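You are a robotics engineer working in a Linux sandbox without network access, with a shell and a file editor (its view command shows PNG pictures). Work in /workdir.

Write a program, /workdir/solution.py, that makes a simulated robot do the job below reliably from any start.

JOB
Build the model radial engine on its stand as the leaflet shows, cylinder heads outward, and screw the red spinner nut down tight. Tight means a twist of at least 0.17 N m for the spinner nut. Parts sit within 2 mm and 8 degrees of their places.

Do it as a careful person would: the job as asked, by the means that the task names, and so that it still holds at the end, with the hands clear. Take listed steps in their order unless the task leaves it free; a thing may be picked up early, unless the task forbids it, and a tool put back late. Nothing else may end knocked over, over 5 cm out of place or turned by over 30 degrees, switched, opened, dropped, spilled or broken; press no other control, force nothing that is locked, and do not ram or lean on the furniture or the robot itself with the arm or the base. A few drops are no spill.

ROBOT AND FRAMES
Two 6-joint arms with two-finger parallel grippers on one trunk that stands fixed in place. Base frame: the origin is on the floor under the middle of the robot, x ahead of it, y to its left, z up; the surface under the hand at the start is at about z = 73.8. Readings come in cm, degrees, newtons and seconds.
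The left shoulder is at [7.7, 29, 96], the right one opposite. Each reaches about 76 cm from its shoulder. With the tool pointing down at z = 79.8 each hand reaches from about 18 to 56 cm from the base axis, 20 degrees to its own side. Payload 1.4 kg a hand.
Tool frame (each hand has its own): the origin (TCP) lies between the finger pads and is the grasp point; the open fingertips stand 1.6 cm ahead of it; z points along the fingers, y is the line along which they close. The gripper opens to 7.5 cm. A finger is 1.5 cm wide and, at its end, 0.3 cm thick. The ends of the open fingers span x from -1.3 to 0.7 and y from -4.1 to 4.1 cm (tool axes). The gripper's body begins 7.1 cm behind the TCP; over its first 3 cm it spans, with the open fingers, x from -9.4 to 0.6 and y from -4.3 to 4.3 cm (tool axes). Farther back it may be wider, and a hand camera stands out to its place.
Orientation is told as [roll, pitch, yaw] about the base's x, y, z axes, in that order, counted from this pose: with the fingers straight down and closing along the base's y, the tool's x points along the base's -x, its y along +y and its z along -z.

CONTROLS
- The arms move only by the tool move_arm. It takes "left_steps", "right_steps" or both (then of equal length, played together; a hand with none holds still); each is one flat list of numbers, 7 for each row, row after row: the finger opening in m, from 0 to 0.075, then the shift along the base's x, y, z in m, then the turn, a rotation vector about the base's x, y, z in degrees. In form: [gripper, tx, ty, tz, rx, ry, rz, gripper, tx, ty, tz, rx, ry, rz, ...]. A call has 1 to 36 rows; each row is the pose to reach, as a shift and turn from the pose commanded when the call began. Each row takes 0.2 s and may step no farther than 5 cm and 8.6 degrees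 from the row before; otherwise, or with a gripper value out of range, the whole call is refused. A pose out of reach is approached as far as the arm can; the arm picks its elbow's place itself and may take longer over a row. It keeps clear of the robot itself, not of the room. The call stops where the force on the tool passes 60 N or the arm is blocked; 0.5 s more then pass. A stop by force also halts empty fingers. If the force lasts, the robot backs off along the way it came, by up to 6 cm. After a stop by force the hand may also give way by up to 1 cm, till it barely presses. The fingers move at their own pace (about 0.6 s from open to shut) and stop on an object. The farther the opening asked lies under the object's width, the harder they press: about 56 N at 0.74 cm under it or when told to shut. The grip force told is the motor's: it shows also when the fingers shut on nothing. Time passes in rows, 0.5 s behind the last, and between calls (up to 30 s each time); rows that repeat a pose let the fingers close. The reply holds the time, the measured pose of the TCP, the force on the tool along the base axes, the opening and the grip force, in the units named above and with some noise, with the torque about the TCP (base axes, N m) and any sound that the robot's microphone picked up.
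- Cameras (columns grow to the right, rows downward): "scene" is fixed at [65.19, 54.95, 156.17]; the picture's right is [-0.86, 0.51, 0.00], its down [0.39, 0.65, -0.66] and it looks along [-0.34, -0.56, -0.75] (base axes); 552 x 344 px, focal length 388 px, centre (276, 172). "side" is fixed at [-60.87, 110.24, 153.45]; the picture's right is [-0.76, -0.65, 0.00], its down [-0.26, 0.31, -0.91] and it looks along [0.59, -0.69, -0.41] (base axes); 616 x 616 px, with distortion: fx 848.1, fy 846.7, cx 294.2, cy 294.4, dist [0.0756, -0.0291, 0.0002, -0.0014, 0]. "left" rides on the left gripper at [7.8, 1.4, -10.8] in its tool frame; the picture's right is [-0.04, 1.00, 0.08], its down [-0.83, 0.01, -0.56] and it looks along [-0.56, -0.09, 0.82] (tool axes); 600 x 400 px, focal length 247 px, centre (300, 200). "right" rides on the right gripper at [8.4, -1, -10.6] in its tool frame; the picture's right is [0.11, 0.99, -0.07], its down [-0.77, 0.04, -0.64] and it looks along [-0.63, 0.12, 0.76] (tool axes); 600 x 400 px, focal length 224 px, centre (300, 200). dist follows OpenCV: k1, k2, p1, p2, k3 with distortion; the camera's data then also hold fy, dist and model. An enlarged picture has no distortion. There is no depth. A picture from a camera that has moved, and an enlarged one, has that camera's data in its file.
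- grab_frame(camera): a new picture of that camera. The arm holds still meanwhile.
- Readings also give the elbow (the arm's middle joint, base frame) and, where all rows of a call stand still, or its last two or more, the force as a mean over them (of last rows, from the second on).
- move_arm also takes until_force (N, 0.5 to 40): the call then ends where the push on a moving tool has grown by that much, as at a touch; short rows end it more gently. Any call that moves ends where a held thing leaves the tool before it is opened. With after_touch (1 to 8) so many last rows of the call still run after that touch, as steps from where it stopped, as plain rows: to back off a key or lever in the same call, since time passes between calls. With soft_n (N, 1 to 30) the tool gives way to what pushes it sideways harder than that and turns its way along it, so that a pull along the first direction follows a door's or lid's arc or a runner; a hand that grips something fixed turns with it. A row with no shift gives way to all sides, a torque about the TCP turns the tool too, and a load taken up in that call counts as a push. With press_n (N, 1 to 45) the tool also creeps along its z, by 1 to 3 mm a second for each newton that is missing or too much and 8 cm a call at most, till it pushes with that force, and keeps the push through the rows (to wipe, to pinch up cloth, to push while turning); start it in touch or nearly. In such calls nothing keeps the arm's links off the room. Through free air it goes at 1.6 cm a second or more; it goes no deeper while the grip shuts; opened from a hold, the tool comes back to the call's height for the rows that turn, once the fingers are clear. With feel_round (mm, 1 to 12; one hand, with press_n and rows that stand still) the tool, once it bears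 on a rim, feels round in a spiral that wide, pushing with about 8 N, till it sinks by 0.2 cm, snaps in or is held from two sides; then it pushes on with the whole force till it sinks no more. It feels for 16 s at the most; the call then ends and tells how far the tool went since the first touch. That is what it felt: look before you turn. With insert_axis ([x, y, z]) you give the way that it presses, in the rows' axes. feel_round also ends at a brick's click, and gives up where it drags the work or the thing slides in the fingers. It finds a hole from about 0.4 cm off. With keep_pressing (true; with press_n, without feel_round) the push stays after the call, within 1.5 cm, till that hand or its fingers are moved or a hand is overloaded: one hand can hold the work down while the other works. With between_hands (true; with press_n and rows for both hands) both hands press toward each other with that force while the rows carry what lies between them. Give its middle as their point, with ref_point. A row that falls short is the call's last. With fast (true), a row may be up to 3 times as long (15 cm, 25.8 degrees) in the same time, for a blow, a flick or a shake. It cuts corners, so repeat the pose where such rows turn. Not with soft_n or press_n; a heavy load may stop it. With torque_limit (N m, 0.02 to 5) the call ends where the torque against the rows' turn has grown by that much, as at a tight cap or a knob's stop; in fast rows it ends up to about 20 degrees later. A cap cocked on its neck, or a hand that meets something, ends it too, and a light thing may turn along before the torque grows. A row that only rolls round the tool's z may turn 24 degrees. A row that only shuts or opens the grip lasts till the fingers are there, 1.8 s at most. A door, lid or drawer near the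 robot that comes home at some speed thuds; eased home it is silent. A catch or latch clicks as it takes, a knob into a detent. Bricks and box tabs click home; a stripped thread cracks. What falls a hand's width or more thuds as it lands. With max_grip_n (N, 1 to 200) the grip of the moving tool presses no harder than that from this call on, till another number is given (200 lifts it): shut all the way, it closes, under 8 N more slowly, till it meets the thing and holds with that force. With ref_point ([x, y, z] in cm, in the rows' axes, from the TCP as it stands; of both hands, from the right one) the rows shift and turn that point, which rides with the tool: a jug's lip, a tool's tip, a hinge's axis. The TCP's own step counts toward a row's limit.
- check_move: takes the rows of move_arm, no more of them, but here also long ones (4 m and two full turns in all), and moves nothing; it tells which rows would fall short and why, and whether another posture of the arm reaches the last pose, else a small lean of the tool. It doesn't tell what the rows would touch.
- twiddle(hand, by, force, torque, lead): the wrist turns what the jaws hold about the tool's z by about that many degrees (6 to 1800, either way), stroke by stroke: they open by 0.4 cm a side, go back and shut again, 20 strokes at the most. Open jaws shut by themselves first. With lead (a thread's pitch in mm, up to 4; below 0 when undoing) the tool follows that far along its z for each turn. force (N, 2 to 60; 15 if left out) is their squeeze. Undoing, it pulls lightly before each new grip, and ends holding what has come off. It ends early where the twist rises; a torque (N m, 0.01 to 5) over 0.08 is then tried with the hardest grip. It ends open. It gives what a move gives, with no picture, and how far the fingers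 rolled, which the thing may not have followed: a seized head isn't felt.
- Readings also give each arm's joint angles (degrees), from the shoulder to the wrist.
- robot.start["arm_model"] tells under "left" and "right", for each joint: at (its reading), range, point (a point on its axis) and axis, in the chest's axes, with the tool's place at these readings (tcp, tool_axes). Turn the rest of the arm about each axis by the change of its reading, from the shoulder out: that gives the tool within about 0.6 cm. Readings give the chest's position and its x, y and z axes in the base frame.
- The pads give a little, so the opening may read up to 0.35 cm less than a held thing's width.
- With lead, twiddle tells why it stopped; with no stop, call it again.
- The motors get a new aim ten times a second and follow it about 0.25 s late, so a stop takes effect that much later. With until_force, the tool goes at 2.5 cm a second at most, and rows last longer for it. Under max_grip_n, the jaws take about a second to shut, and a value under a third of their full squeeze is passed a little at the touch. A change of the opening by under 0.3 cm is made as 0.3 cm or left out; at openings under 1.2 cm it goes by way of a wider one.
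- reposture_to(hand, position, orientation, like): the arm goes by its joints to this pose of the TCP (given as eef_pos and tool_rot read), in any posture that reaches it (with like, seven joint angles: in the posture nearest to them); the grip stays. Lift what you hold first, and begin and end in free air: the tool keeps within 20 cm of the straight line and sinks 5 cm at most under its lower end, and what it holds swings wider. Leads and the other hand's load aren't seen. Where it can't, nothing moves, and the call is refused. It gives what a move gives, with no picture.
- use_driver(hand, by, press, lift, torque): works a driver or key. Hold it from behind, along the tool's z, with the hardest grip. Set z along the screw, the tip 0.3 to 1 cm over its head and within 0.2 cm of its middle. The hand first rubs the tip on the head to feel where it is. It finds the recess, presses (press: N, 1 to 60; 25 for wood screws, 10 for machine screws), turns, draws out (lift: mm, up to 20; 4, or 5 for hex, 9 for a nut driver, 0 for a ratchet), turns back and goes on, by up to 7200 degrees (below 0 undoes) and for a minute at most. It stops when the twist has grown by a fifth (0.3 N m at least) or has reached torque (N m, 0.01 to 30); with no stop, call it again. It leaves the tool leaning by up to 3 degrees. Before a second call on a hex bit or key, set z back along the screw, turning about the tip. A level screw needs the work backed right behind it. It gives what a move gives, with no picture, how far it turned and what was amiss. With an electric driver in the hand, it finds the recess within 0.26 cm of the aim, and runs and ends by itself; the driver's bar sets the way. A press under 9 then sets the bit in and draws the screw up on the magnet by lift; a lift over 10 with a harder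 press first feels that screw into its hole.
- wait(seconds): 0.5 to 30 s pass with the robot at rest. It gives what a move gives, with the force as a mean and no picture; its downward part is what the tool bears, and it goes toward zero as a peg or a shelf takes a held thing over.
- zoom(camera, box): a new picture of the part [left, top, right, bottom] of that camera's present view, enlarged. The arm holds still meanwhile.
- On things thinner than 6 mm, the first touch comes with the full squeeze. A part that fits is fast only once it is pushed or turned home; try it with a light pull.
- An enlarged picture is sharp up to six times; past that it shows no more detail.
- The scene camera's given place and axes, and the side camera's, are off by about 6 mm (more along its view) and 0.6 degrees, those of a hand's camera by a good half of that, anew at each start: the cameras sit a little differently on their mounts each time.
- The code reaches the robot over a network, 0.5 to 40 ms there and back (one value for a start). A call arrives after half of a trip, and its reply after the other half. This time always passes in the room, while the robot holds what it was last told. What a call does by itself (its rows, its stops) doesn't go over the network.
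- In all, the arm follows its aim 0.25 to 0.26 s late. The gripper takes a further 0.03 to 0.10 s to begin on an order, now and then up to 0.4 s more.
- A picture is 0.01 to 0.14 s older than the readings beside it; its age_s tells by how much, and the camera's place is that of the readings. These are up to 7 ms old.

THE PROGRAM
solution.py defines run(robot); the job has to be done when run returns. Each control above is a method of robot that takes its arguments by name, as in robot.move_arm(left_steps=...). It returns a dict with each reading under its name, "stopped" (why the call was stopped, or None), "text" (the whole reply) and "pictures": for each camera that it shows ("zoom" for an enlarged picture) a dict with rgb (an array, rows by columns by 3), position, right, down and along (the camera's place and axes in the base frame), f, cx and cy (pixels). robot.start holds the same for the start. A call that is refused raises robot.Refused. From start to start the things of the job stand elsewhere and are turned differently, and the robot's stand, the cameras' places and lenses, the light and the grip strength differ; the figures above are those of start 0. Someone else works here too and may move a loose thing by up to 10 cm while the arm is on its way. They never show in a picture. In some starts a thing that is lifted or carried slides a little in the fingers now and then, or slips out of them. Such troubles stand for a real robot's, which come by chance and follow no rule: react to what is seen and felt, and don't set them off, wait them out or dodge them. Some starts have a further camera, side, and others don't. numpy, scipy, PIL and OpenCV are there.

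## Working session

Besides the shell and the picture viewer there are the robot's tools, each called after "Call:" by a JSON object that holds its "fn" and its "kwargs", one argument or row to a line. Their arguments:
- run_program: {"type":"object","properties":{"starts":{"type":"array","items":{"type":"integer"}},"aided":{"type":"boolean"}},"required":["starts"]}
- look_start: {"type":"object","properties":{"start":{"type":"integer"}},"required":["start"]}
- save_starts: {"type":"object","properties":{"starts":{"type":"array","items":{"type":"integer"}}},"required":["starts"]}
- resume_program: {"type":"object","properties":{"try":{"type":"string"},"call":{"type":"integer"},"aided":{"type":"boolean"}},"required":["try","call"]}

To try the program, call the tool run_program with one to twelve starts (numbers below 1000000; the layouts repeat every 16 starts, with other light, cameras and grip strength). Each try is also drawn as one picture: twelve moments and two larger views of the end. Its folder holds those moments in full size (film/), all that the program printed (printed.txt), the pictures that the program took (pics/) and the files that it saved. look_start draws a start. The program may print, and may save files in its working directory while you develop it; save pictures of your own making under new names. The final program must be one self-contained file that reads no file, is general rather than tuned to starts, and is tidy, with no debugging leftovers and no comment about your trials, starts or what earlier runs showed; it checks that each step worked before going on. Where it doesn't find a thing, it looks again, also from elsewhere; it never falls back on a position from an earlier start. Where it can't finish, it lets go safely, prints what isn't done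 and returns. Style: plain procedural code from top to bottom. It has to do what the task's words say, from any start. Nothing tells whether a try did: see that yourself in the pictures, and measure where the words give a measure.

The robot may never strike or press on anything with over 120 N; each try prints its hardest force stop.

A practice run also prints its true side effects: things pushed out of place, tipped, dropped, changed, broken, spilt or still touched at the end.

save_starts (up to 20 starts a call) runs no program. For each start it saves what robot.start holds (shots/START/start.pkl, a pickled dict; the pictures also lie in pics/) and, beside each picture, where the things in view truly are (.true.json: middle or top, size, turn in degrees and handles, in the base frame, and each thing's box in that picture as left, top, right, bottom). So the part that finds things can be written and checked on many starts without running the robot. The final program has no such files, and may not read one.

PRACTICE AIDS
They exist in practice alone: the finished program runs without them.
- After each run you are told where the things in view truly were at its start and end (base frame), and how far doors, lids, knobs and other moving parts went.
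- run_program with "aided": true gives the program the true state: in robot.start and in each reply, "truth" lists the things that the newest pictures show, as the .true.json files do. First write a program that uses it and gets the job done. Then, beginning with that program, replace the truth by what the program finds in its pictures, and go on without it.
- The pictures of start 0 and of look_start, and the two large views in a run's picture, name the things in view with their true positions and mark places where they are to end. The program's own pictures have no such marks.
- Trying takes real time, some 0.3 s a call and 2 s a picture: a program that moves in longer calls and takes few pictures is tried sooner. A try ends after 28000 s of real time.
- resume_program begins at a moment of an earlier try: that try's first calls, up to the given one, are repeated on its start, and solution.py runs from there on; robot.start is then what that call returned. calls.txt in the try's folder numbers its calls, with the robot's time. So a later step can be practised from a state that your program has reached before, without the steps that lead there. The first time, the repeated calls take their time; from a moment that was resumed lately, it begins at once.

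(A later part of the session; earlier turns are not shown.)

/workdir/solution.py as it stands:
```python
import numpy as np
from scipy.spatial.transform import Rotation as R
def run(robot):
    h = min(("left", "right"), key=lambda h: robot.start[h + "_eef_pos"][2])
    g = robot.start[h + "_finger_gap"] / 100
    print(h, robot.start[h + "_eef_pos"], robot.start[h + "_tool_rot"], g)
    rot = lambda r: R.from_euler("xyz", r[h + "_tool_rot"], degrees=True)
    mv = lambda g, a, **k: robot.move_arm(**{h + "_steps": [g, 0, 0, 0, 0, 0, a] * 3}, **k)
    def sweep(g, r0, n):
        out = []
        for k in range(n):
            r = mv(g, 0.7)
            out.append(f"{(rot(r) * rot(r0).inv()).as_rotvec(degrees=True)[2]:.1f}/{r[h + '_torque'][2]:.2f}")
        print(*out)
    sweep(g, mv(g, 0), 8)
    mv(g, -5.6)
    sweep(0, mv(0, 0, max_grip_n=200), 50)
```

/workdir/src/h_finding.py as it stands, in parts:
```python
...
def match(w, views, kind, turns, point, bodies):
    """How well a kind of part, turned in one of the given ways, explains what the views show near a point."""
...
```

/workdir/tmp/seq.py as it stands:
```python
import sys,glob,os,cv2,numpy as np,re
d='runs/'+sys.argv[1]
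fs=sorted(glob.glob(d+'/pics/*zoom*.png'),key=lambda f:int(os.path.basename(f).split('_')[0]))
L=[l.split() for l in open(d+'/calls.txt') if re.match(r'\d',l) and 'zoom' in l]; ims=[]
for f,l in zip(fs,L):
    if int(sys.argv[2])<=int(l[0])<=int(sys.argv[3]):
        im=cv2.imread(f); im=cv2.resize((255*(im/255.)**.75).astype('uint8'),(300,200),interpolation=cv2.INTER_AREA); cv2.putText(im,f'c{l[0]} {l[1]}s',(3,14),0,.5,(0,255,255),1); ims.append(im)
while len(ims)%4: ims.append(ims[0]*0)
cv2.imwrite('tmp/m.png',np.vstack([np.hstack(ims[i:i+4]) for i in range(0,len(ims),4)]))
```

Call:
{"fn": "resume_program", "kwargs": {
  "try": "035_start3012",
  "call": 827
}}

```text
start 3012: the program ran to its end; ended at 1293 s after 61 calls; force stops 0; side effects: re spinner is still touched; picture: runs/037_start3012/film.png
truly, at the start (base frame, cm): engine stand middle [44.9, 2.7, 77.0], turned -76.0 degrees; model crankshaft middle [41.4, 33.3, 78.9], turned -174.0 degrees; finned cylinder middle [52.9, -22.6, 75.5], turned 141.0 degrees; finned cylinder middle [26.9, -17.0, 74.7], turned -95.0 degrees; finned cylinder middle [29.6, 9.4, 75.5], turned 166.0 degrees; finned cylinder middle [28.6, 29.1, 75.5], turned 55.0 degrees; finned cylinder middle [51.4, -9.4, 75.5], turned -103.0 degrees; finned cylinder middle [45.8, 27.8, 75.5], turned -134.0 degrees; finned cylinder middle [29.7, 20.8, 75.5], turned 103.0 degrees; finned cylinder middle [38.1, -31.5, 75.5], turned -89.0 degrees; finned cylinder middle [48.1, 16.5, 75.5], turned 105.0 degrees; ignition ring middle [45.3, -19.9, 74.6], turned -98.0 degrees; large brass gear middle [45.9, -30.8, 74.7], turned -124.0 degrees; gear cover middle [21.6, 18.7, 74.4], turned 0.0 degrees; small steel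 gear middle [48.8, -38.0, 73.7], turned 42.0 degrees; nose case middle [32.4, -33.6, 74.7], turned 120.0 degrees
truly, at the end (base frame, cm): engine stand middle [45.0, 2.8, 77.0], turned -76.0 degrees; model crankshaft middle [44.9, 2.8, 83.6], turned 106.0 degrees; finned cylinder middle [43.0, -4.0, 78.5], turned -106.0 degrees; finned cylinder middle [40.0, 7.8, 78.5], turned 133.0 degrees; finned cylinder middle [47.8, -3.7, 78.5], turned -66.0 degrees; finned cylinder middle [51.8, 4.5, 78.5], turned 14.0 degrees; finned cylinder middle [38.0, 3.5, 78.5], turned 174.0 degrees; finned cylinder middle [49.1, 8.5, 78.5], turned 54.0 degrees; finned cylinder middle [39.1, -1.2, 78.5], turned -146.0 degrees; finned cylinder middle [51.3, -0.3, 78.5], turned -26.0 degrees; finned cylinder middle [44.4, 9.8, 78.5], turned 94.0 degrees; ignition ring middle [45.0, 2.8, 80.5], turned -51.0 degrees; large brass gear middle [45.0, 2.8, 80.6], turned -29.0 degrees; gear cover middle [44.9, 2.8, 81.9], turned 61.0 degrees; small steel gear middle [44.9, 2.8, 83.2], turned 88.0 degrees; nose case middle [44.9, 2.8, 84.4], turned 91.0 degrees
left [44.81, 2.5, 89.85] [0.2, -14.7, 43.2] 0.037000000000000005
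0.1/0.02 0.5/-0.03 1.1/-0.05 1.8/-0.01 2.4/0.00 3.2/-0.03 3.8/-0.05 4.4/-0.03
0.4/-0.03 0.5/-0.05 1.3/-0.02 1.8/-0.03 2.7/-0.04 3.0/-0.05 3.4/-0.14 4.2/-0.18 4.7/-0.18 5.4/-0.20 6.2/-0.17 6.9/-0.18 7.7/-0.17 7.8/-0.21 9.2/-0.16 9.7/-0.18 10.5/-0.17 10.7/-0.15 11.7/-0.16 12.6/-0.13 12.9/-0.13 13.7/-0.13 14.7/-0.15 15.7/-0.16 16.2/-0.15 16.6/-0.13 17.4/-0.15 18.4/-0.14 18.7/-0.12 19.6/-0.10 20.7/-0.14 21.1/-0.06 21.8/-0.07 22.3/-0.13 23.2/-0.11 24.0/-0.11 24.5/-0.05 25.3/-0.11 25.8/-0.09 26.7/-0.11 27.5/-0.09 28.2/-0.07 29.2/-0.04 29.9/-0.08 30.2/-0.08 31.2/-0.08 31.9/-0.04 32.5/-0.07 33.3/-0.06 34.1/-0.04
```

```bash
cd /workdir && cp tmp/final_b.py solution.py && cmp solution.py tmp/final_b.py && echo restored; sed -n 690,750p runs/035_start3013/calls.txt | tr '\n' ';'; python3 tmp/seq.py 035_start3013 690 750; sed -n 628,692p solution.py; grep -n -A14 '^HOLDS' solution.py; sed -n 1366,1378p solution.py
```

```text
restored
690 1044.8 s move_arm;691 1044.8 s zoom;692 1044.8 s zoom;693 1047.0 s move_arm;694 1053.3 s move_arm;695 1055.8 s move_arm;696 1058.4 s move_arm;697 1062.3 s move_arm;698 1064.8 s move_arm;699 1064.8 s zoom;700 1064.8 s zoom;701 1067.0 s move_arm;702 1074.2 s move_arm;703 1077.5 s move_arm;704 1079.6 s move_arm;705 1083.5 s move_arm;706 1086.1 s move_arm;707 1086.1 s zoom;708 1086.1 s zoom;709 1088.3 s move_arm;710 1090.7 s move_arm;711 1092.4 s move_arm;712 1093.1 s reposture_to;713 1094.8 s move_arm;714 1094.8 s zoom;715 1094.9 s zoom;716 1096.5 s move_arm;717 1102.2 s move_arm;718 1103.5 s move_arm;719 1105.4 s move_arm;720 1105.4 s zoom;721 1105.5 s zoom;722 1107.6 s move_arm;723 1108.5 s move_arm;724 1111.1 s move_arm;725 1111.8 s reposture_to;726 1112.9 s move_arm;727 1112.9 s zoom;728 1113.0 s zoom;729 1115.4 s move_arm;730 1117.8 s move_arm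;731 1119.1 s move_arm;732 1119.8 s reposture_to;733 1121.1 s move_arm;734 1121.2 s zoom;735 1121.2 s zoom;736 1122.7 s move_arm;737 1124.0 s move_arm;738 1125.7 s move_arm;739 1126.4 s reposture_to;740 1127.5 s move_arm;741 1127.6 s zoom;742 1127.6 s zoom;743 1129.1 s move_arm;744 1130.7 s move_arm;745 1132.4 s move_arm;746 1133.5 s move_arm;747 1135.8 s move_arm;748 1136.6 s reposture_to;749 1140.6 s move_arm;750 1142.1 s move_arm;def take_in(w, reply):
    w.reply = reply
    for hand, arm in w.arms.items():
        arm.readings = joints_for(arm, read_pose(reply, hand))[0] - BACKLASH * arm.way
        arm.q = arm.readings + misreading(arm.errors, arm.readings)
        arm.tool = tool_at(hand, arm.q)
        arm.gap = reply[hand + "_finger_gap"]


def play(w, arm, commands, **options):
    """Sends rows of joint angles. After a call that ended early, the pose that the arm aims at is roughly known."""
    poses = tool_at(arm.hand, commands - misreading(arm.errors, np.array(commands)))
    rows = []
    for start, end in zip([arm.aim, *poses], poses):
        step = offset(start, end)
        count = int(max(length(step[:3]) / 4.8, length(step[3:]) / 7.5)) + 1
        rows += [nudged(start, step * (k + 1) / count) for k in range(count)]
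    while rows:
        steps = np.array([offset(arm.aim, row) for row in rows[:36]])
        steps = steps[np.cumsum(length(steps[:, 3:]) > 85) == 0]
        flat = np.c_[np.full(len(steps), arm.opening / 100), steps[:, :3] / 100, steps[:, 3:]].ravel().tolist()
        take_in(w, w.robot.move_arm(**{arm.hand + "_steps": flat}, **options))
        if w.reply["stopped"] or any("out of reach" in key for key in w.reply):
            arm.aim, arm.aim_known = read_pose(w.reply, arm.hand), False
            return False
        arm.aim, rows = rows[len(steps) - 1], rows[len(steps):]
    return True


def renew_aim(w, arm):
    """In free air: tells the arm an absolute pose, so that the pose it aims at is known exactly again."""
    if not arm.aim_known:
        position, orientation, joints = [w.reply[arm.hand + key] for key in ("_eef_pos", "_tool_rot", "_joint angles")]
        try:
            reply = w.robot.reposture_to(hand=arm.hand, position=position, orientation=orientation, like=joints)
        except w.robot.Refused:
            return
        arm.aim, arm.aim_known = read_pose(w.reply, arm.hand), True
        take_in(w, reply)


def leading(arm, path, pace):
    """Rows along a path of joint angles, eased at both ends, with each joint told a little ahead of its friction."""
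    path = np.vstack([arm.q, path])
    poses = tool_at(arm.hand, path)
    steps = np.array([offset(start, end) for start, end in zip(poses, poses[1:])])
    done = np.r_[0, np.cumsum(np.maximum(length(steps[:, :3]) / pace, length(steps[:, 3:]) / min(6, 4 * pace)) + 1e-9)]
    time = np.linspace(0, 1, int(1.2 * done[-1]) + 3)[1:]
    time = (time + time ** 2 * (3 - 2 * time)) / 2 * done[-1]
    rows, anchor = [], arm.q
    for row in np.transpose([np.interp(time, done, joint) for joint in path.T]):
        moving = abs(row - anchor) > 0.04
        arm.way, anchor = np.where(moving, np.sign(row - anchor), arm.way), np.where(moving, row, anchor)
        rows.append(row + arm.sag + arm.way * arm.drag)
    return rows + rows[-1:]


def follow(w, arm, path, pace=3.0):
    """Moves through free air along a path of joint angles, and learns the joints' lag from where they come to rest."""
    if not play(w, arm, leading(arm, path, pace)):
        return False
    miss = np.clip(path[-1] - arm.q, -0.8, 0.8)
    arm.sag = np.clip(arm.sag + 0.35 * miss, -1.5, 1.5)
    arm.drag = np.clip(arm.drag + 0.08 * arm.way * miss, 0.4 * DRAG, 2.5 * DRAG)
    return True
1346:HOLDS = {
1347-    "crankshaft": [((0, 0, 4.0), 0.9, 0.99, range(0, 90, 15), [0], ANY_PITCH, 0),
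1348-                   ((0, 0, 6.0), 0.9, 0.99, range(0, 90, 15), [0], ANY_PITCH, 1.5)],
1349-    "cylinder": [((1.2, 0, BARREL_HEIGHT), 0.9, 2.78, (0, 180), (-8, 0, 8), FAR_REACHING, 0),
1350-                 ((1.2, 0, BARREL_HEIGHT), 0.6, 2.78, (0, 180), (-15, 15), FAR_REACHING, 0.3),
1351-                 ((1.2, 0, BARREL_HEIGHT), 0.5, 2.78, (0, 180), (-20, 20), FAR_REACHING, 1.2),
1352-                 ((1.2, 0, BARREL_HEIGHT), 0.5, 2.78, (0, 180), (-27, 27), STEEP, 5),
1353-                 ((1.2, 0, 1.5), 0.6, 3.0, (0, 180), (-98, -90, -82, 82, 90, 98), FAR_REACHING, 2),
1354-                 ((0, 0, 1.7), 0.7, 5.4, (90, 270), [0], ANY_PITCH, 2)],
1355-    "brass gear": [((0, 0, 0.85), 0.55, 5.82, [0], [0], STEEP, 0)],
1356-    "ignition ring": [((0, side * 3.5, 1.05), 0.55, 0.99, [0], [0], STEEP, 0) for side in (1, -1)],
1357-    "gear cover": [((0, 0, 0.7), 0.45, 5.4, [0], [0], ANY_PITCH, 0)],
1358-    "steel gear": [((0, 0, 0.8), 0.55, 3.4, [0], [0], ANY_PITCH, 0)],
1359-    "nose case": [((0, 0, 0.7), 0.45, 4.0, [0], [0], ANY_PITCH, 0)],
1360-    "spacer": [((0, 0, 0.8), 0.55, 2.2, [0], [0], ANY_PITCH, 0)],
def grasps_for(w, holds):
    """The ways to hold a part, each with the tool's pose in the part's frame."""
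    grasps = []
    for point, past, width, yaws, rolls, pitches, cost in holds:
        width *= w.scale
        for yaw, roll, pitch in product(yaws, rolls, pitches):
            tool = spin(1, -pitch) @ POINT_DOWN @ shift(0, 0, past - 1.6)
            excess = max(0, -carry(tool, FINGER.solids[1].corners)[:, 2].min() - past) * (abs(pitch) < 61)
            tool = shift(np.multiply(point, w.scale)) @ spin(0, roll) @ spin(2, yaw) @ shift(0, 0, excess) @ tool
            grasps.append(Record(tool=tool, width=width, opening=min(OPEN, width + PLAY), cost=cost))
    return grasps
```

View /workdir/tmp/m.png

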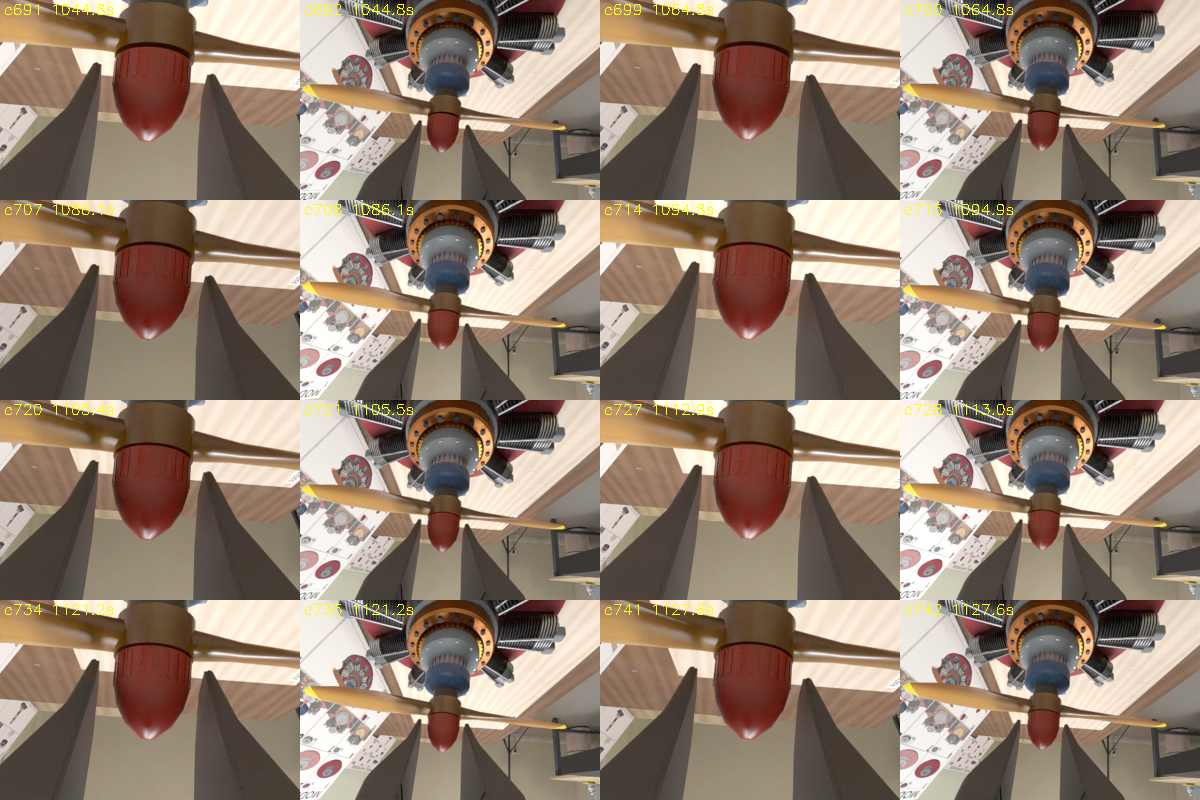

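```bash
cd /workdir && sed -n 1360,1364p solution.py; cat > tmp/probe_tighten.py <<'E'
import numpy as np
from scipy.spatial.transform import Rotation as R
def run(robot):
    h = min(("left", "right"), key=lambda h: robot.start[h + "_eef_pos"][2])
    g = robot.start[h + "_finger_gap"] / 100
    print(h, robot.start[h + "_eef_pos"], robot.start[h + "_tool_rot"], g, robot.start[h + "_joint angles"])
    rot = lambda r: R.from_euler("xyz", r[h + "_tool_rot"], degrees=True)
    last = [robot.start]
    def mv(g, a, **k):
        ref = (1.0 * rot(last[0]).apply([0, 0, -1])).tolist()
        last[0] = robot.move_arm(**{h + "_steps": [g, 0, 0, 0, 0, 0, a] * 3}, ref_point=ref, **k)
        return last[0]
    pic = lambda: robot.zoom(camera=h, box=[230, 130, 380, 230])
    pic()
    r0 = mv(0, 0, max_grip_n=200)
    print("gap", r0[h + "_finger_gap"], r0[h + "_grip_force"])
    pic()
    for k in range(60):
        r = mv(0, -1.5)
        print(f"{(rot(r) * rot(r0).inv()).as_rotvec(degrees=True)[2]:.1f}", r[h + "_torque"], r[h + "_wrist_force"] if k % 4 == 0 else "")
        if k % 4 == 3: pic()
        if r[h + "_torque"][2] > 0.5: break
    pic()
    mv(g, 0)
E
cp tmp/probe_tighten.py solution.py
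```

```text
    "spacer": [((0, 0, 0.8), 0.55, 2.2, [0], [0], ANY_PITCH, 0)],
    "propeller": [((0, 0, 0.85), 0.55, 2.8, (0, 180), [0], STEEP, 0),
                  ((0, 0, 0.85), 0.55, 2.8, (-20, 20, 160, 200), [0], STEEP, 0.5)],
    "spinner nut": [((0, 0, 0.75), 0.5, 2.61, [0], [0], ANY_PITCH, 0)]}
```

Call:
{"fn": "resume_program", "kwargs": {
  "try": "035_start3013",
  "call": 745
}}

```text
start 3013: the program ran to its end; ended at 1137 s after 7 calls; force stops 0; side effects: none; picture: runs/038_start3013/film.png
truly, at the start (base frame, cm): engine stand middle [56.4, -10.2, 77.0], turned 166.0 degrees; model crankshaft middle [62.4, 21.4, 78.9], turned -53.0 degrees; finned cylinder middle [62.5, -39.9, 75.5], turned -79.0 degrees; finned cylinder middle [35.2, -15.6, 75.2], turned -130.0 degrees; finned cylinder middle [40.2, -9.6, 75.5], turned 173.0 degrees; finned cylinder middle [48.5, 18.9, 75.5], turned 64.0 degrees; finned cylinder middle [38.4, 3.2, 75.5], turned 91.0 degrees; finned cylinder middle [60.8, 13.8, 75.5], turned -168.0 degrees; finned cylinder middle [67.5, 27.3, 75.5], turned -177.0 degrees; finned cylinder middle [43.1, -26.9, 75.5], turned 57.0 degrees; finned cylinder middle [40.1, 17.7, 75.5], turned 68.0 degrees; ignition ring middle [52.0, -27.6, 74.5], turned 3.0 degrees; large brass gear middle [36.6, -31.2, 74.6], turned -78.0 degrees; gear cover middle [41.2, 24.8, 74.6], turned -93.0 degrees; small steel gear middle [40.0, -40.5, 74.5], turned -146.0 degrees; nose case middle [40.4, -48.0, 73.8], turned 165.0 degrees
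truly, at the end (base frame, cm): engine stand middle [56.4, -10.2, 77.0], turned 166.0 degrees; finned cylinder middle [63.2, -13.2, 78.5], turned -24.0 degrees; finned cylinder middle [51.2, -5.1, 78.5], turned 137.0 degrees; finned cylinder middle [55.6, -3.0, 78.5], turned 96.0 degrees; finned cylinder middle [54.7, -17.3, 78.5], turned -104.0 degrees; finned cylinder middle [60.5, -4.1, 78.5], turned 56.0 degrees; finned cylinder middle [49.2, -9.7, 78.5], turned 177.0 degrees; finned cylinder middle [50.5, -14.5, 78.5], turned -144.0 degrees; finned cylinder middle [63.4, -8.2, 78.5], turned 16.0 degrees; finned cylinder middle [59.7, -16.8, 78.5], turned -64.0 degrees; ignition ring middle [56.4, -10.1, 80.6], turned 0.0 degrees; large brass gear middle [56.4, -10.2, 80.7], turned -120.0 degrees; gear cover middle [56.4, -10.2, 82.1], turned -137.0 degrees; small steel gear middle [56.4, -10.2, 83.4], turned -172.0 degrees; nose case middle [56.4, -10.2, 84.7], turned 153.0 degrees; propeller collar middle [56.4, -10.2, 86.0], turned -108.0 degrees
right [56.15, -10.48, 90.11] [-2.9, -37.6, 82.2] 0.037599999999999995 [15.1, 50.7, 0.0, 52.6, 56.9, 57.2, -60.2]
gap 2.56 55.2
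-1.3 [-0.09, 0.18, 0.39] [4.2, -0.6, 2.7]
-1.5 [-0.1, 0.22, 0.55]
```

```bash
cd /workdir && cp tmp/final_b.py solution.py
```

```text
(no output)
```

```bash
cd /workdir && cat > tmp/probe_both.py <<'E'
import numpy as np
from scipy.spatial.transform import Rotation as R
def run(robot):
    h = min(("left", "right"), key=lambda h: robot.start[h + "_eef_pos"][2])
    g = robot.start[h + "_finger_gap"] / 100
    rot = lambda r: R.from_euler("xyz", r[h + "_tool_rot"], degrees=True)
    last = [robot.start]
    def mv(g, a, **k):
        ref = (1.0 * rot(last[0]).apply([0, 0, -1])).tolist()
        last[0] = robot.move_arm(**{h + "_steps": [g, 0, 0, 0, 0, 0, a] * 3}, ref_point=ref, **k)
        return last[0]
    pic = lambda: robot.zoom(camera=h, box=[230, 130, 380, 230])
    def sweep(g, step, n, every):
        out = []
        for k in range(n):
            r = mv(g, step)
            t = np.array(r[h + "_torque"])
            out.append(f"{(rot(r) * rot(r0).inv()).as_rotvec(degrees=True)[2]:.1f}:{t[2]:.2f}/{t @ rot(r).apply([0, 0, 1]):.2f}")
            if every and k % every == every - 1: pic()
            if t[2] > 0.5: break
        print(g, step, *out)
    r0 = robot.start
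    pic()
    mv(0, 0, max_grip_n=200)
    pic()
    sweep(0, 1.5, 24, 4)
    sweep(0, -1.5, 30, 4)
    pic()
    mv(g, 0)
    sweep(g, 1.5, 12, 0)
    sweep(g, -1.5, 12, 0)
E
cp tmp/probe_both.py solution.py
```

```text
(no output)
```

Call:
{"fn": "resume_program", "kwargs": {
  "try": "035_start3013",
  "call": 745
}}

```text
start 3013: the program ran to its end; ended at 1213 s after 85 calls; force stops 0; side effects: re propeller is still touched; re spinner is still touched; picture: runs/039_start3013/film.png
truly, at the start (base frame, cm): engine stand middle [56.4, -10.2, 77.0], turned 166.0 degrees; model crankshaft middle [62.4, 21.4, 78.9], turned -53.0 degrees; finned cylinder middle [62.5, -39.9, 75.5], turned -79.0 degrees; finned cylinder middle [35.2, -15.6, 75.2], turned -130.0 degrees; finned cylinder middle [40.2, -9.6, 75.5], turned 173.0 degrees; finned cylinder middle [48.5, 18.9, 75.5], turned 64.0 degrees; finned cylinder middle [38.4, 3.2, 75.5], turned 91.0 degrees; finned cylinder middle [60.8, 13.8, 75.5], turned -168.0 degrees; finned cylinder middle [67.5, 27.3, 75.5], turned -177.0 degrees; finned cylinder middle [43.1, -26.9, 75.5], turned 57.0 degrees; finned cylinder middle [40.1, 17.7, 75.5], turned 68.0 degrees; ignition ring middle [52.0, -27.6, 74.5], turned 3.0 degrees; large brass gear middle [36.6, -31.2, 74.6], turned -78.0 degrees; gear cover middle [41.2, 24.8, 74.6], turned -93.0 degrees; small steel gear middle [40.0, -40.5, 74.5], turned -146.0 degrees; nose case middle [40.4, -48.0, 73.8], turned 165.0 degrees
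truly, at the end (base frame, cm): engine stand middle [56.4, -10.2, 77.0], turned 166.0 degrees; finned cylinder middle [63.1, -13.1, 78.5], turned -24.0 degrees; finned cylinder middle [51.2, -5.1, 78.5], turned 137.0 degrees; finned cylinder middle [55.6, -2.9, 78.5], turned 96.0 degrees; finned cylinder middle [54.6, -17.3, 78.5], turned -104.0 degrees; finned cylinder middle [60.5, -4.1, 78.5], turned 56.0 degrees; finned cylinder middle [49.1, -9.7, 78.5], turned 177.0 degrees; finned cylinder middle [50.5, -14.5, 78.5], turned -144.0 degrees; finned cylinder middle [63.4, -8.2, 78.5], turned 16.0 degrees; finned cylinder middle [59.6, -16.8, 78.5], turned -64.0 degrees; ignition ring middle [56.4, -10.1, 80.6], turned 0.0 degrees; large brass gear middle [56.3, -10.2, 80.8], turned -120.0 degrees; gear cover middle [56.2, -10.2, 82.2], turned -136.0 degrees; small steel gear middle [56.2, -10.3, 83.5], turned -172.0 degrees; nose case middle [56.1, -10.3, 84.7], turned 154.0 degrees; propeller collar middle [56.1, -10.3, 86.0], turned -117.0 degrees
0 1.5 0.2:0.00/0.03 1.2:-0.06/-0.01 2.5:-0.15/-0.10 3.7:-0.21/-0.16 5.0:-0.21/-0.12 6.7:-0.21/-0.13 8.1:-0.19/-0.13 9.6:-0.18/-0.11 11.1:-0.24/-0.16 12.6:-0.20/-0.18 13.1:-0.20/-0.15 14.7:-0.17/-0.15 15.7:-0.18/-0.14 16.8:-0.15/-0.10 18.3:-0.18/-0.17 18.8:-0.14/-0.04 19.1:-0.17/-0.02 22.1:0.01/0.21 22.4:-0.07/0.07 23.8:-0.13/-0.09 24.3:-0.16/-0.17 25.3:-0.12/-0.08 26.0:0.10/0.33 27.5:-0.12/-0.11
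0 -1.5 27.3:-0.06/-0.04 26.3:0.10/0.05 24.9:0.05/0.00 23.5:0.09/0.05 21.9:0.09/0.04 20.6:0.05/0.02 19.2:0.14/0.11 17.9:0.11/0.06 16.0:0.15/0.10 14.7:0.19/0.08 13.4:0.13/0.06 11.7:0.20/0.12 10.1:0.14/0.08 9.1:0.17/0.09 7.5:0.19/0.10 6.2:0.17/0.09 4.5:0.21/0.12 3.1:0.23/0.13 2.0:0.17/0.08 0.4:0.23/0.13 -0.3:0.51/0.31
0.037599999999999995 1.5 -1.4:0.05/0.08 -0.1:-0.04/-0.00 1.5:-0.04/0.01 2.6:-0.05/0.01 4.5:-0.06/-0.01 5.8:-0.05/0.03 7.2:-0.04/0.03 8.7:-0.07/-0.04 10.3:-0.03/-0.04 11.8:-0.04/0.01 13.3:-0.05/0.04 14.9:-0.03/0.03
0.037599999999999995 -1.5 14.1:0.00/0.05 12.7:0.00/0.00 11.3:0.00/-0.01 9.9:0.04/0.04 8.5:0.07/0.04 7.0:0.04/0.01 5.5:0.04/0.02 4.0:0.03/0.01 2.9:0.10/0.07 1.6:0.06/0.01 -0.4:0.09/0.09 -1.5:0.07/0.06
```

```bash
cd /workdir && cp tmp/final_b.py solution.py && python3 tmp/seq.py 039_start3013 0 2000
```

```text
(no output)
```

View /workdir/tmp/m.png

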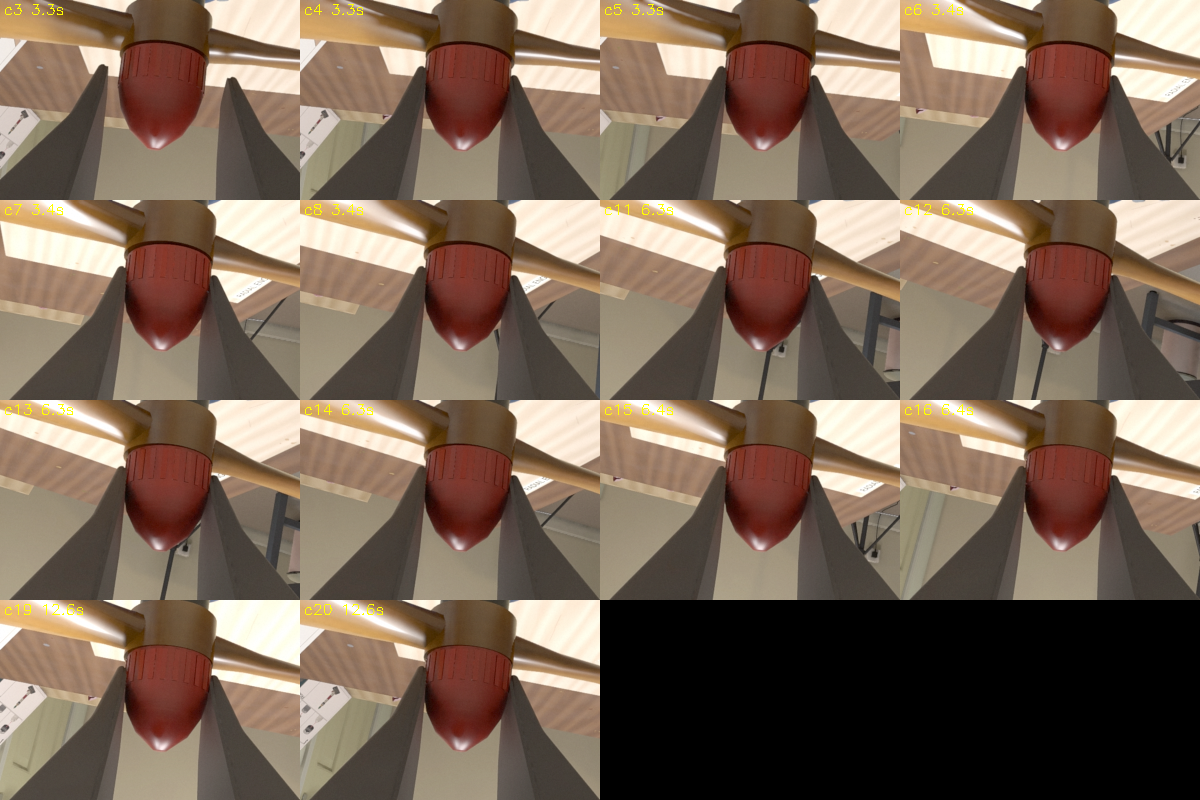

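```bash
cd /workdir && python3 - <<'E'
import re,glob
for d in ['runs/034_start2014','runs/034_start2015']+sorted(glob.glob('runs/035_*')):
    L=[l.split() for l in open(d+'/calls.txt') if re.match(r'\d',l)]
    s=''.join(l[-1][0] for l in L); z=s.rindex('z')+1
    print(d,len(s),s[-32:],'last zoom',z,[round(float(b[1])-float(a[1]),1) for a,b in zip(L[z-1:],L[z:])])
E
```

```text
runs/034_start2014 693 zmmmmrmmzzmmmrmzzmmmrmzzmmmmmrmm last zoom 685 [1.7, 1.3, 1.4, 1.1, 2.4, 0.8, 4.0, 2.9]
runs/034_start2015 809 mmmmzzmmmrmzzmmmmzzmmmmzzmmmmmrm last zoom 802 [1.6, 4.7, 1.3, 1.1, 2.3, 0.8, 4.2]
runs/035_start3008 726 zzmmmmmmzzmmmrmzzmmmrmzzmmmmmrmm last zoom 718 [2.4, 1.2, 1.4, 1.1, 2.3, 0.8, 4.0, 2.6]
runs/035_start3009 724 mzzmmmrmzzmmmrmzzmmmrmzzmmmmmrmm last zoom 716 [1.6, 1.2, 1.3, 1.2, 2.3, 0.7, 4.0, 2.3]
runs/035_start3010 718 mzzmmmrmzzmmmrmzzmmmrmzzmmmmmrmm last zoom 710 [1.6, 1.3, 1.4, 1.1, 2.3, 0.8, 4.0, 2.6]
runs/035_start3011 733 mzzmmmrmzzmmmrmzzmmmrmzzmmmmmrmm last zoom 725 [1.7, 2.3, 1.1, 1.2, 2.3, 0.8, 4.1, 1.7]
runs/035_start3012 831 mmzzmmmrmzzmmmrmzzmmmrmzzmmmmmrm last zoom 824 [1.7, 1.4, 1.3, 1.2, 1.9, 0.8, 4.0]
runs/035_start3013 750 mzzmmmrmzzmmmrmzzmmmrmzzmmmmmrmm last zoom 742 [1.5, 1.6, 1.7, 1.1, 2.3, 0.8, 4.0, 1.5]
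runs/035_start3014 902 zzmmmmmmzzmmmrmzzmmmrmzzmmmmmrmm last zoom 894 [2.2, 1.1, 1.7, 1.1, 2.4, 0.7, 3.8, 1.9]
runs/035_start3015 720 mzzmmmrmzzmmmrmzzmmmrmzzmmmmmrmm last zoom 712 [1.8, 3.0, 1.3, 1.1, 2.4, 0.8, 4.0, 2.5]
```

```bash
cd /workdir && sed -i 's/> 0.5: break/> 0.45: break/; s/range(60)/range(30)/' tmp/probe_tighten.py && cp tmp/probe_tighten.py solution.py
```

```text
(no output)
```

Call:
{"fn": "resume_program", "kwargs": {
  "try": "035_start3012",
  "call": 827
}}

```text
start 3012: the program ran to its end; ended at 1229 s after 8 calls; force stops 0; side effects: none; picture: runs/040_start3012/film.png
truly, at the start (base frame, cm): engine stand middle [44.9, 2.7, 77.0], turned -76.0 degrees; model crankshaft middle [41.4, 33.3, 78.9], turned -174.0 degrees; finned cylinder middle [52.9, -22.6, 75.5], turned 141.0 degrees; finned cylinder middle [26.9, -17.0, 74.7], turned -95.0 degrees; finned cylinder middle [29.6, 9.4, 75.5], turned 166.0 degrees; finned cylinder middle [28.6, 29.1, 75.5], turned 55.0 degrees; finned cylinder middle [51.4, -9.4, 75.5], turned -103.0 degrees; finned cylinder middle [45.8, 27.8, 75.5], turned -134.0 degrees; finned cylinder middle [29.7, 20.8, 75.5], turned 103.0 degrees; finned cylinder middle [38.1, -31.5, 75.5], turned -89.0 degrees; finned cylinder middle [48.1, 16.5, 75.5], turned 105.0 degrees; ignition ring middle [45.3, -19.9, 74.6], turned -98.0 degrees; large brass gear middle [45.9, -30.8, 74.7], turned -124.0 degrees; gear cover middle [21.6, 18.7, 74.4], turned 0.0 degrees; small steel gear middle [48.8, -38.0, 73.7], turned 42.0 degrees; nose case middle [32.4, -33.6, 74.7], turned 120.0 degrees
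truly, at the end (base frame, cm): engine stand middle [44.9, 2.8, 77.0], turned -76.0 degrees; finned cylinder middle [43.0, -4.0, 78.5], turned -106.0 degrees; finned cylinder middle [40.1, 7.8, 78.5], turned 133.0 degrees; finned cylinder middle [47.8, -3.7, 78.5], turned -66.0 degrees; finned cylinder middle [51.8, 4.4, 78.5], turned 14.0 degrees; finned cylinder middle [38.0, 3.5, 78.5], turned 173.0 degrees; finned cylinder middle [49.1, 8.5, 78.5], turned 54.0 degrees; finned cylinder middle [39.1, -1.1, 78.5], turned -147.0 degrees; finned cylinder middle [51.2, -0.4, 78.5], turned -26.0 degrees; finned cylinder middle [44.5, 9.8, 78.5], turned 93.0 degrees; ignition ring middle [45.0, 2.8, 80.5], turned -51.0 degrees; large brass gear middle [45.0, 2.8, 80.6], turned -31.0 degrees; gear cover middle [45.0, 2.8, 81.9], turned 59.0 degrees; small steel gear middle [45.0, 2.7, 83.2], turned 87.0 degrees; nose case middle [45.0, 2.7, 84.4], turned 90.0 degrees; propeller collar middle [45.0, 2.7, 85.6], turned 62.0 degrees
left [44.81, 2.5, 89.85] [0.2, -14.7, 43.2] 0.037000000000000005 [35.3, 49.4, 0.0, 51.4, 76.3, 104.4, 78.2]
gap 2.39 51.3
-0.8 [0.01, 0.0, 0.2] [0.1, -0.3, 0.7]
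-1.0 [0.02, -0.02, 0.45] 
-1.7 [0.01, 0.01, 0.5]
```

Call:
{"fn": "resume_program", "kwargs": {
  "try": "034_start2015",
  "call": 805
}}

```text
start 2015: the program ran to its end; ended at 1294 s after 42 calls; force stops 0; side effects: none; picture: runs/041_start2015/film.png
truly, at the start (base frame, cm): engine stand middle [52.5, 1.8, 77.4], turned -71.0 degrees; model crankshaft middle [57.0, 35.4, 79.2], turned 103.0 degrees; finned cylinder middle [66.3, -19.8, 75.9], turned 149.0 degrees; finned cylinder middle [40.5, -8.8, 75.9], turned -24.0 degrees; finned cylinder middle [48.7, 42.3, 75.1], turned -19.0 degrees; finned cylinder middle [43.3, 29.3, 75.9], turned 77.0 degrees; finned cylinder middle [63.5, -11.2, 75.9], turned -38.0 degrees; finned cylinder middle [55.6, 29.7, 75.9], turned 170.0 degrees; finned cylinder middle [60.7, 38.3, 75.9], turned 146.0 degrees; finned cylinder middle [66.2, -40.0, 74.9], turned -13.0 degrees; finned cylinder middle [60.2, 22.4, 75.9], turned 47.0 degrees; ignition ring middle [54.4, -19.7, 75.0], turned 155.0 degrees; large brass gear middle [57.8, -27.9, 75.1], turned 140.0 degrees; gear cover middle [36.4, 27.0, 75.2], turned -4.0 degrees; small steel gear middle [48.1, -32.6, 75.0], turned 121.0 degrees; nose case middle [40.3, -19.7, 75.2], turned -161.0 degrees
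truly, at the end (base frame, cm): engine stand middle [52.5, 1.8, 77.4], turned -72.0 degrees; model crankshaft middle [52.5, 1.9, 83.8], turned 108.0 degrees; finned cylinder middle [51.1, -4.9, 78.8], turned -102.0 degrees; finned cylinder middle [59.0, -0.7, 78.8], turned -22.0 degrees; finned cylinder middle [56.1, 7.7, 78.8], turned 59.0 degrees; finned cylinder middle [59.0, 4.0, 78.8], turned 19.0 degrees; finned cylinder middle [55.8, -4.2, 78.8], turned -62.0 degrees; finned cylinder middle [51.5, 8.6, 78.8], turned 98.0 degrees; finned cylinder middle [47.1, -2.4, 78.8], turned -142.0 degrees; finned cylinder middle [47.4, 6.4, 78.8], turned 139.0 degrees; finned cylinder middle [45.6, 2.0, 78.8], turned 178.0 degrees; ignition ring middle [52.6, 1.9, 80.8], turned -166.0 degrees; large brass gear middle [52.5, 1.8, 80.9], turned 179.0 degrees; gear cover middle [52.5, 1.9, 82.2], turned 43.0 degrees; small steel gear middle [52.5, 1.9, 83.4], turned 108.0 degrees; nose case middle [52.5, 1.9, 84.6], turned 158.0 degrees
left [52.07, 0.89, 91.04] [-6.5, -40.4, 18.5] 0.0361 [37.6, 42.1, 0.0, 67.9, 39.0, 118.1, 45.8]
gap 2.31 56.9
-1.1 [-0.02, 0.12, 0.19] [3.7, -2.4, 2.7]
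-2.1 [0.02, 0.04, 0.27] 
-3.1 [0.08, 0.11, 0.33] 
-4.4 [0.08, 0.14, 0.38] 
-5.8 [0.08, 0.1, 0.39] [3.0, -3.2, 2.4]
-7.3 [0.1, 0.17, 0.42] 
-8.7 [0.13, 0.11, 0.43] 
-10.2 [0.11, 0.13, 0.41] 
-11.6 [0.12, 0.1, 0.42] [2.4, -2.9, 3.2]
-13.4 [0.13, 0.11, 0.35] 
-15.8 [-0.01, -0.01, -0.02] 
-16.8 [0.04, 0.02, 0.04] 
-18.5 [0.04, 0.03, 0.05] [4.5, -3.7, 0.5]
-20.1 [0.02, 0.05, 0.08] 
-21.5 [0.07, 0.11, 0.09] 
-23.0 [0.07, 0.04, 0.07] 
-24.6 [0.06, 0.08, 0.07] [4.6, -3.6, 1.5]
-25.9 [0.06, 0.03, 0.05] 
-27.5 [0.03, 0.05, 0.04] 
-29.2 [0.04, 0.03, 0.05] 
-30.5 [-0.05, -0.04, 0.08] [3.5, -2.5, 0.1]
-32.1 [0.0, 0.02, 0.04] 
-33.6 [0.05, 0.04, 0.07] 
-35.1 [0.13, 0.12, 0.07] 
-36.5 [0.04, 0.07, 0.09] [3.2, -3.1, 0.1]
-38.0 [0.03, 0.06, 0.07] 
-39.6 [-0.01, 0.02, 0.05] 
-41.1 [0.0, -0.02, 0.07] 
-42.7 [0.01, -0.02, 0.06] [1.8, -2.2, 0.5]
-44.2 [0.1, 0.09, 0.08]
```

Call:
{"fn": "resume_program", "kwargs": {
  "try": "035_start3014",
  "call": 897
}}

```text
start 3014: the program ran to its end; ended at 1346 s after 7 calls; force stops 0; side effects: none; picture: runs/042_start3014/film.png
truly, at the start (base frame, cm): engine stand middle [56.4, -0.1, 77.9], turned -88.0 degrees; model crankshaft middle [64.2, 31.3, 79.9], turned 93.0 degrees; finned cylinder middle [65.0, -26.7, 76.4], turned 77.0 degrees; finned cylinder middle [41.5, 5.2, 76.4], turned 5.0 degrees; finned cylinder middle [39.7, -1.7, 76.4], turned 172.0 degrees; finned cylinder middle [46.6, 28.1, 76.4], turned 116.0 degrees; finned cylinder middle [34.2, -21.0, 76.0], turned -179.0 degrees; finned cylinder middle [62.7, 25.6, 76.4], turned 168.0 degrees; finned cylinder middle [41.2, 10.0, 76.4], turned -167.0 degrees; finned cylinder middle [61.0, -38.5, 76.4], turned -3.0 degrees; finned cylinder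 middle [55.2, 13.7, 76.4], turned -151.0 degrees; ignition ring middle [48.9, -17.7, 75.3], turned -72.0 degrees; large brass gear middle [52.0, -31.3, 75.5], turned -69.0 degrees; gear cover middle [36.4, 19.1, 75.2], turned 151.0 degrees; small steel gear middle [42.3, -24.7, 75.4], turned -30.0 degrees; nose case middle [41.0, -32.0, 75.5], turned 137.0 degrees
truly, at the end (base frame, cm): engine stand middle [56.5, -0.1, 78.0], turned -88.0 degrees; model crankshaft middle [56.5, -0.1, 85.0], turned 91.0 degrees; finned cylinder middle [49.5, -2.9, 79.5], turned -158.0 degrees; finned cylinder middle [64.0, 0.2, 79.5], turned 1.0 degrees; finned cylinder middle [58.1, -7.4, 79.5], turned -78.0 degrees; finned cylinder middle [57.5, 7.4, 79.5], turned 82.0 degrees; finned cylinder middle [62.1, 4.9, 79.5], turned 42.0 degrees; finned cylinder middle [52.5, 6.3, 79.5], turned 122.0 degrees; finned cylinder middle [53.0, -6.8, 79.5], turned -118.0 degrees; finned cylinder middle [62.4, -4.8, 79.5], turned -38.0 degrees; finned cylinder middle [49.3, 2.1, 79.5], turned 162.0 degrees; ignition ring middle [56.5, -0.1, 81.7], turned -10.0 degrees; large brass gear middle [56.5, -0.1, 81.8], turned -64.0 degrees; gear cover middle [56.5, -0.1, 83.2], turned 84.0 degrees; small steel gear middle [56.5, -0.1, 84.5], turned 50.0 degrees; nose case middle [56.5, -0.1, 85.8], turned -130.0 degrees
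right [56.32, -0.64, 91.66] [-5.1, -54.3, 92.4] 0.038900000000000004 [20.5, 55.4, 0.0, 47.7, 47.0, 42.2, -55.8]
gap 2.59 53.8
-0.7 [-0.12, 0.12, 0.33] [6.4, 1.0, 3.1]
-1.4 [-0.29, 0.2, 0.8]
```

```bash
cd /workdir && cp tmp/final_b.py solution.py
```

```text
(no output)
```

```bash
cd /workdir && python3 tmp/seq.py 041_start2015 0 2000 && cp tmp/m.png tmp/m1.png && python3 tmp/seq.py 034_start2015 760 810 && python3 - <<'E'
import cv2,numpy as np
cv2.imwrite('tmp/m.png',np.vstack([cv2.imread('tmp/m.png'),cv2.imread('tmp/m1.png')]))
E
sed -n 760,809p runs/034_start2015/calls.txt | tr '\n' ';'
```

```text
760 1170.5 s zoom;761 1170.5 s zoom;762 1172.7 s move_arm;763 1179.9 s move_arm;764 1182.4 s move_arm;765 1183.7 s move_arm;766 1187.7 s move_arm;767 1190.2 s move_arm;768 1190.2 s zoom;769 1190.2 s zoom;770 1192.4 s move_arm;771 1198.3 s move_arm;772 1200.8 s move_arm;773 1202.1 s move_arm;774 1206.0 s move_arm;775 1208.6 s move_arm;776 1208.6 s zoom;777 1208.6 s zoom;778 1210.1 s move_arm;779 1215.2 s move_arm;780 1216.6 s move_arm;781 1218.5 s move_arm;782 1218.5 s zoom;783 1218.5 s zoom;784 1220.7 s move_arm;785 1223.7 s move_arm;786 1225.0 s move_arm;787 1225.8 s reposture_to;788 1227.7 s move_arm;789 1227.7 s zoom;790 1227.7 s zoom;791 1229.3 s move_arm;792 1235.6 s move_arm;793 1236.9 s move_arm;794 1238.8 s move_arm;795 1238.8 s zoom;796 1238.8 s zoom;797 1240.4 s move_arm;798 1246.8 s move_arm;799 1248.1 s move_arm;800 1250.0 s move_arm;801 1250.0 s zoom;802 1250.0 s zoom;803 1251.6 s move_arm;804 1256.3 s move_arm;805 1257.6 s move_arm;806 1258.7 s move_arm;807 1261.0 s move_arm;808 1261.8 s reposture_to;809 1266.0 s move_arm;
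```

View /workdir/tmp/m.png

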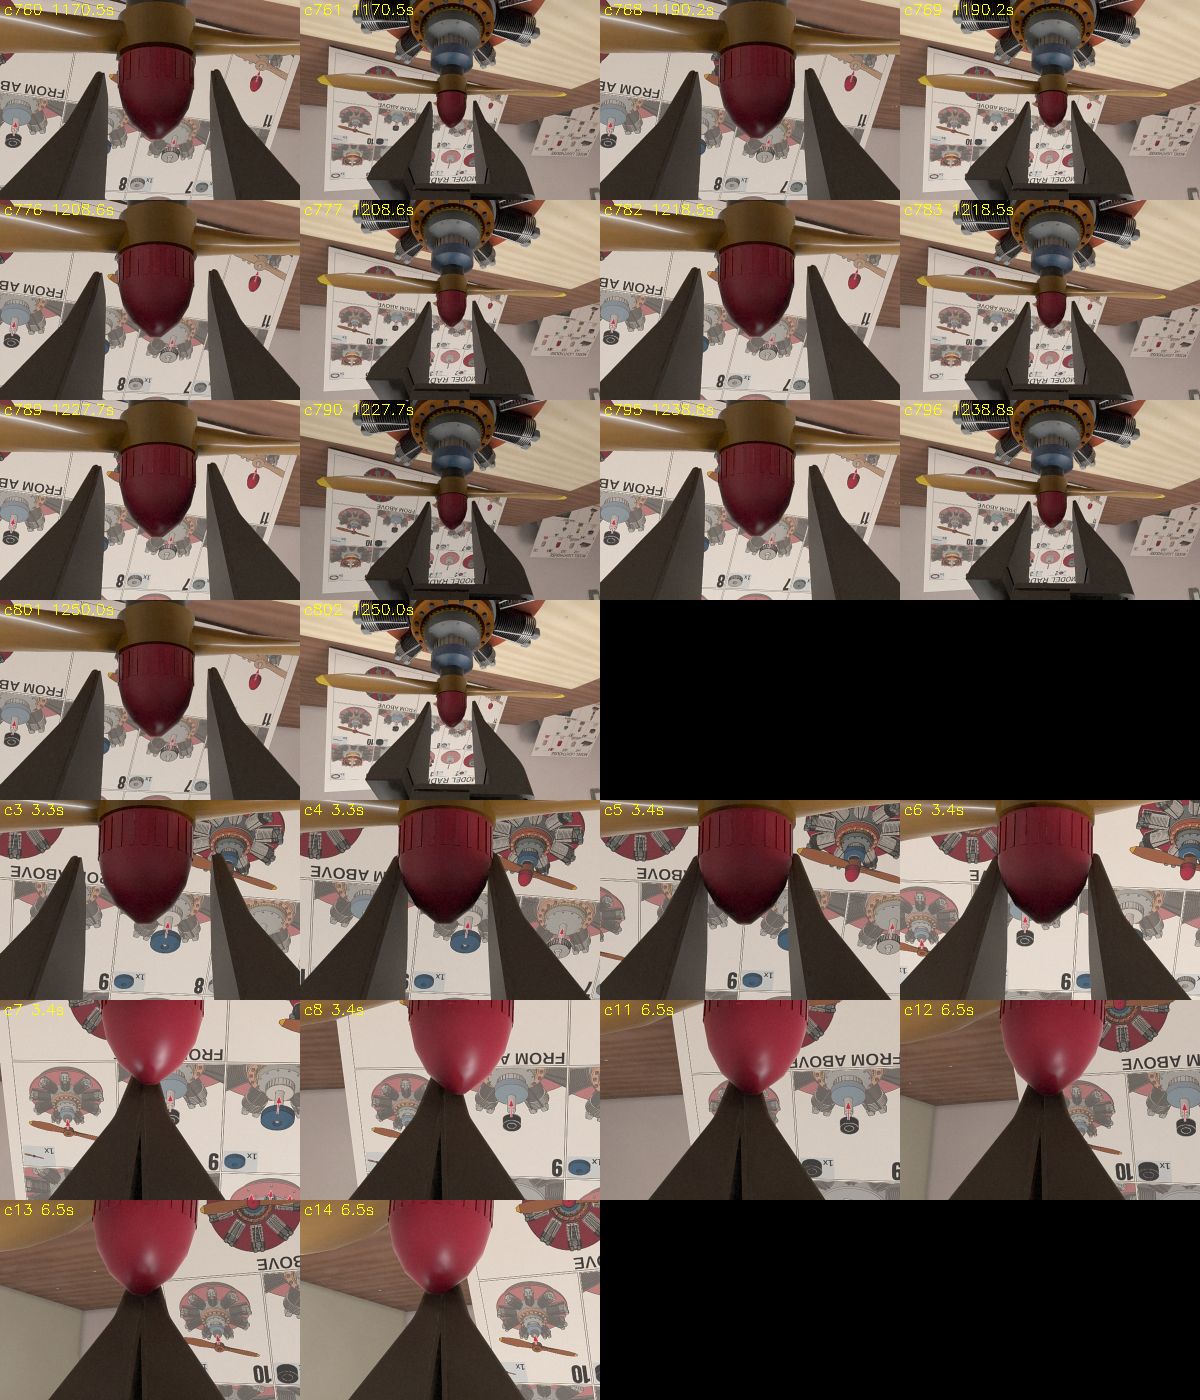

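```bash
cd /workdir && python3 - <<'E'
s=open('tmp/probe_tighten.py').read()
s=s.replace("    pic()\n    r0 =","    last[0] = robot.move_arm(**{h + '_steps': [g, *(0.005 * rot(last[0]).apply([0, 0, -1])).tolist(), 0, 0, 0] * 3})\n    pic()\n    r0 =",1)
open('solution.py','w').write(s)
E
```

```text
(no output)
```

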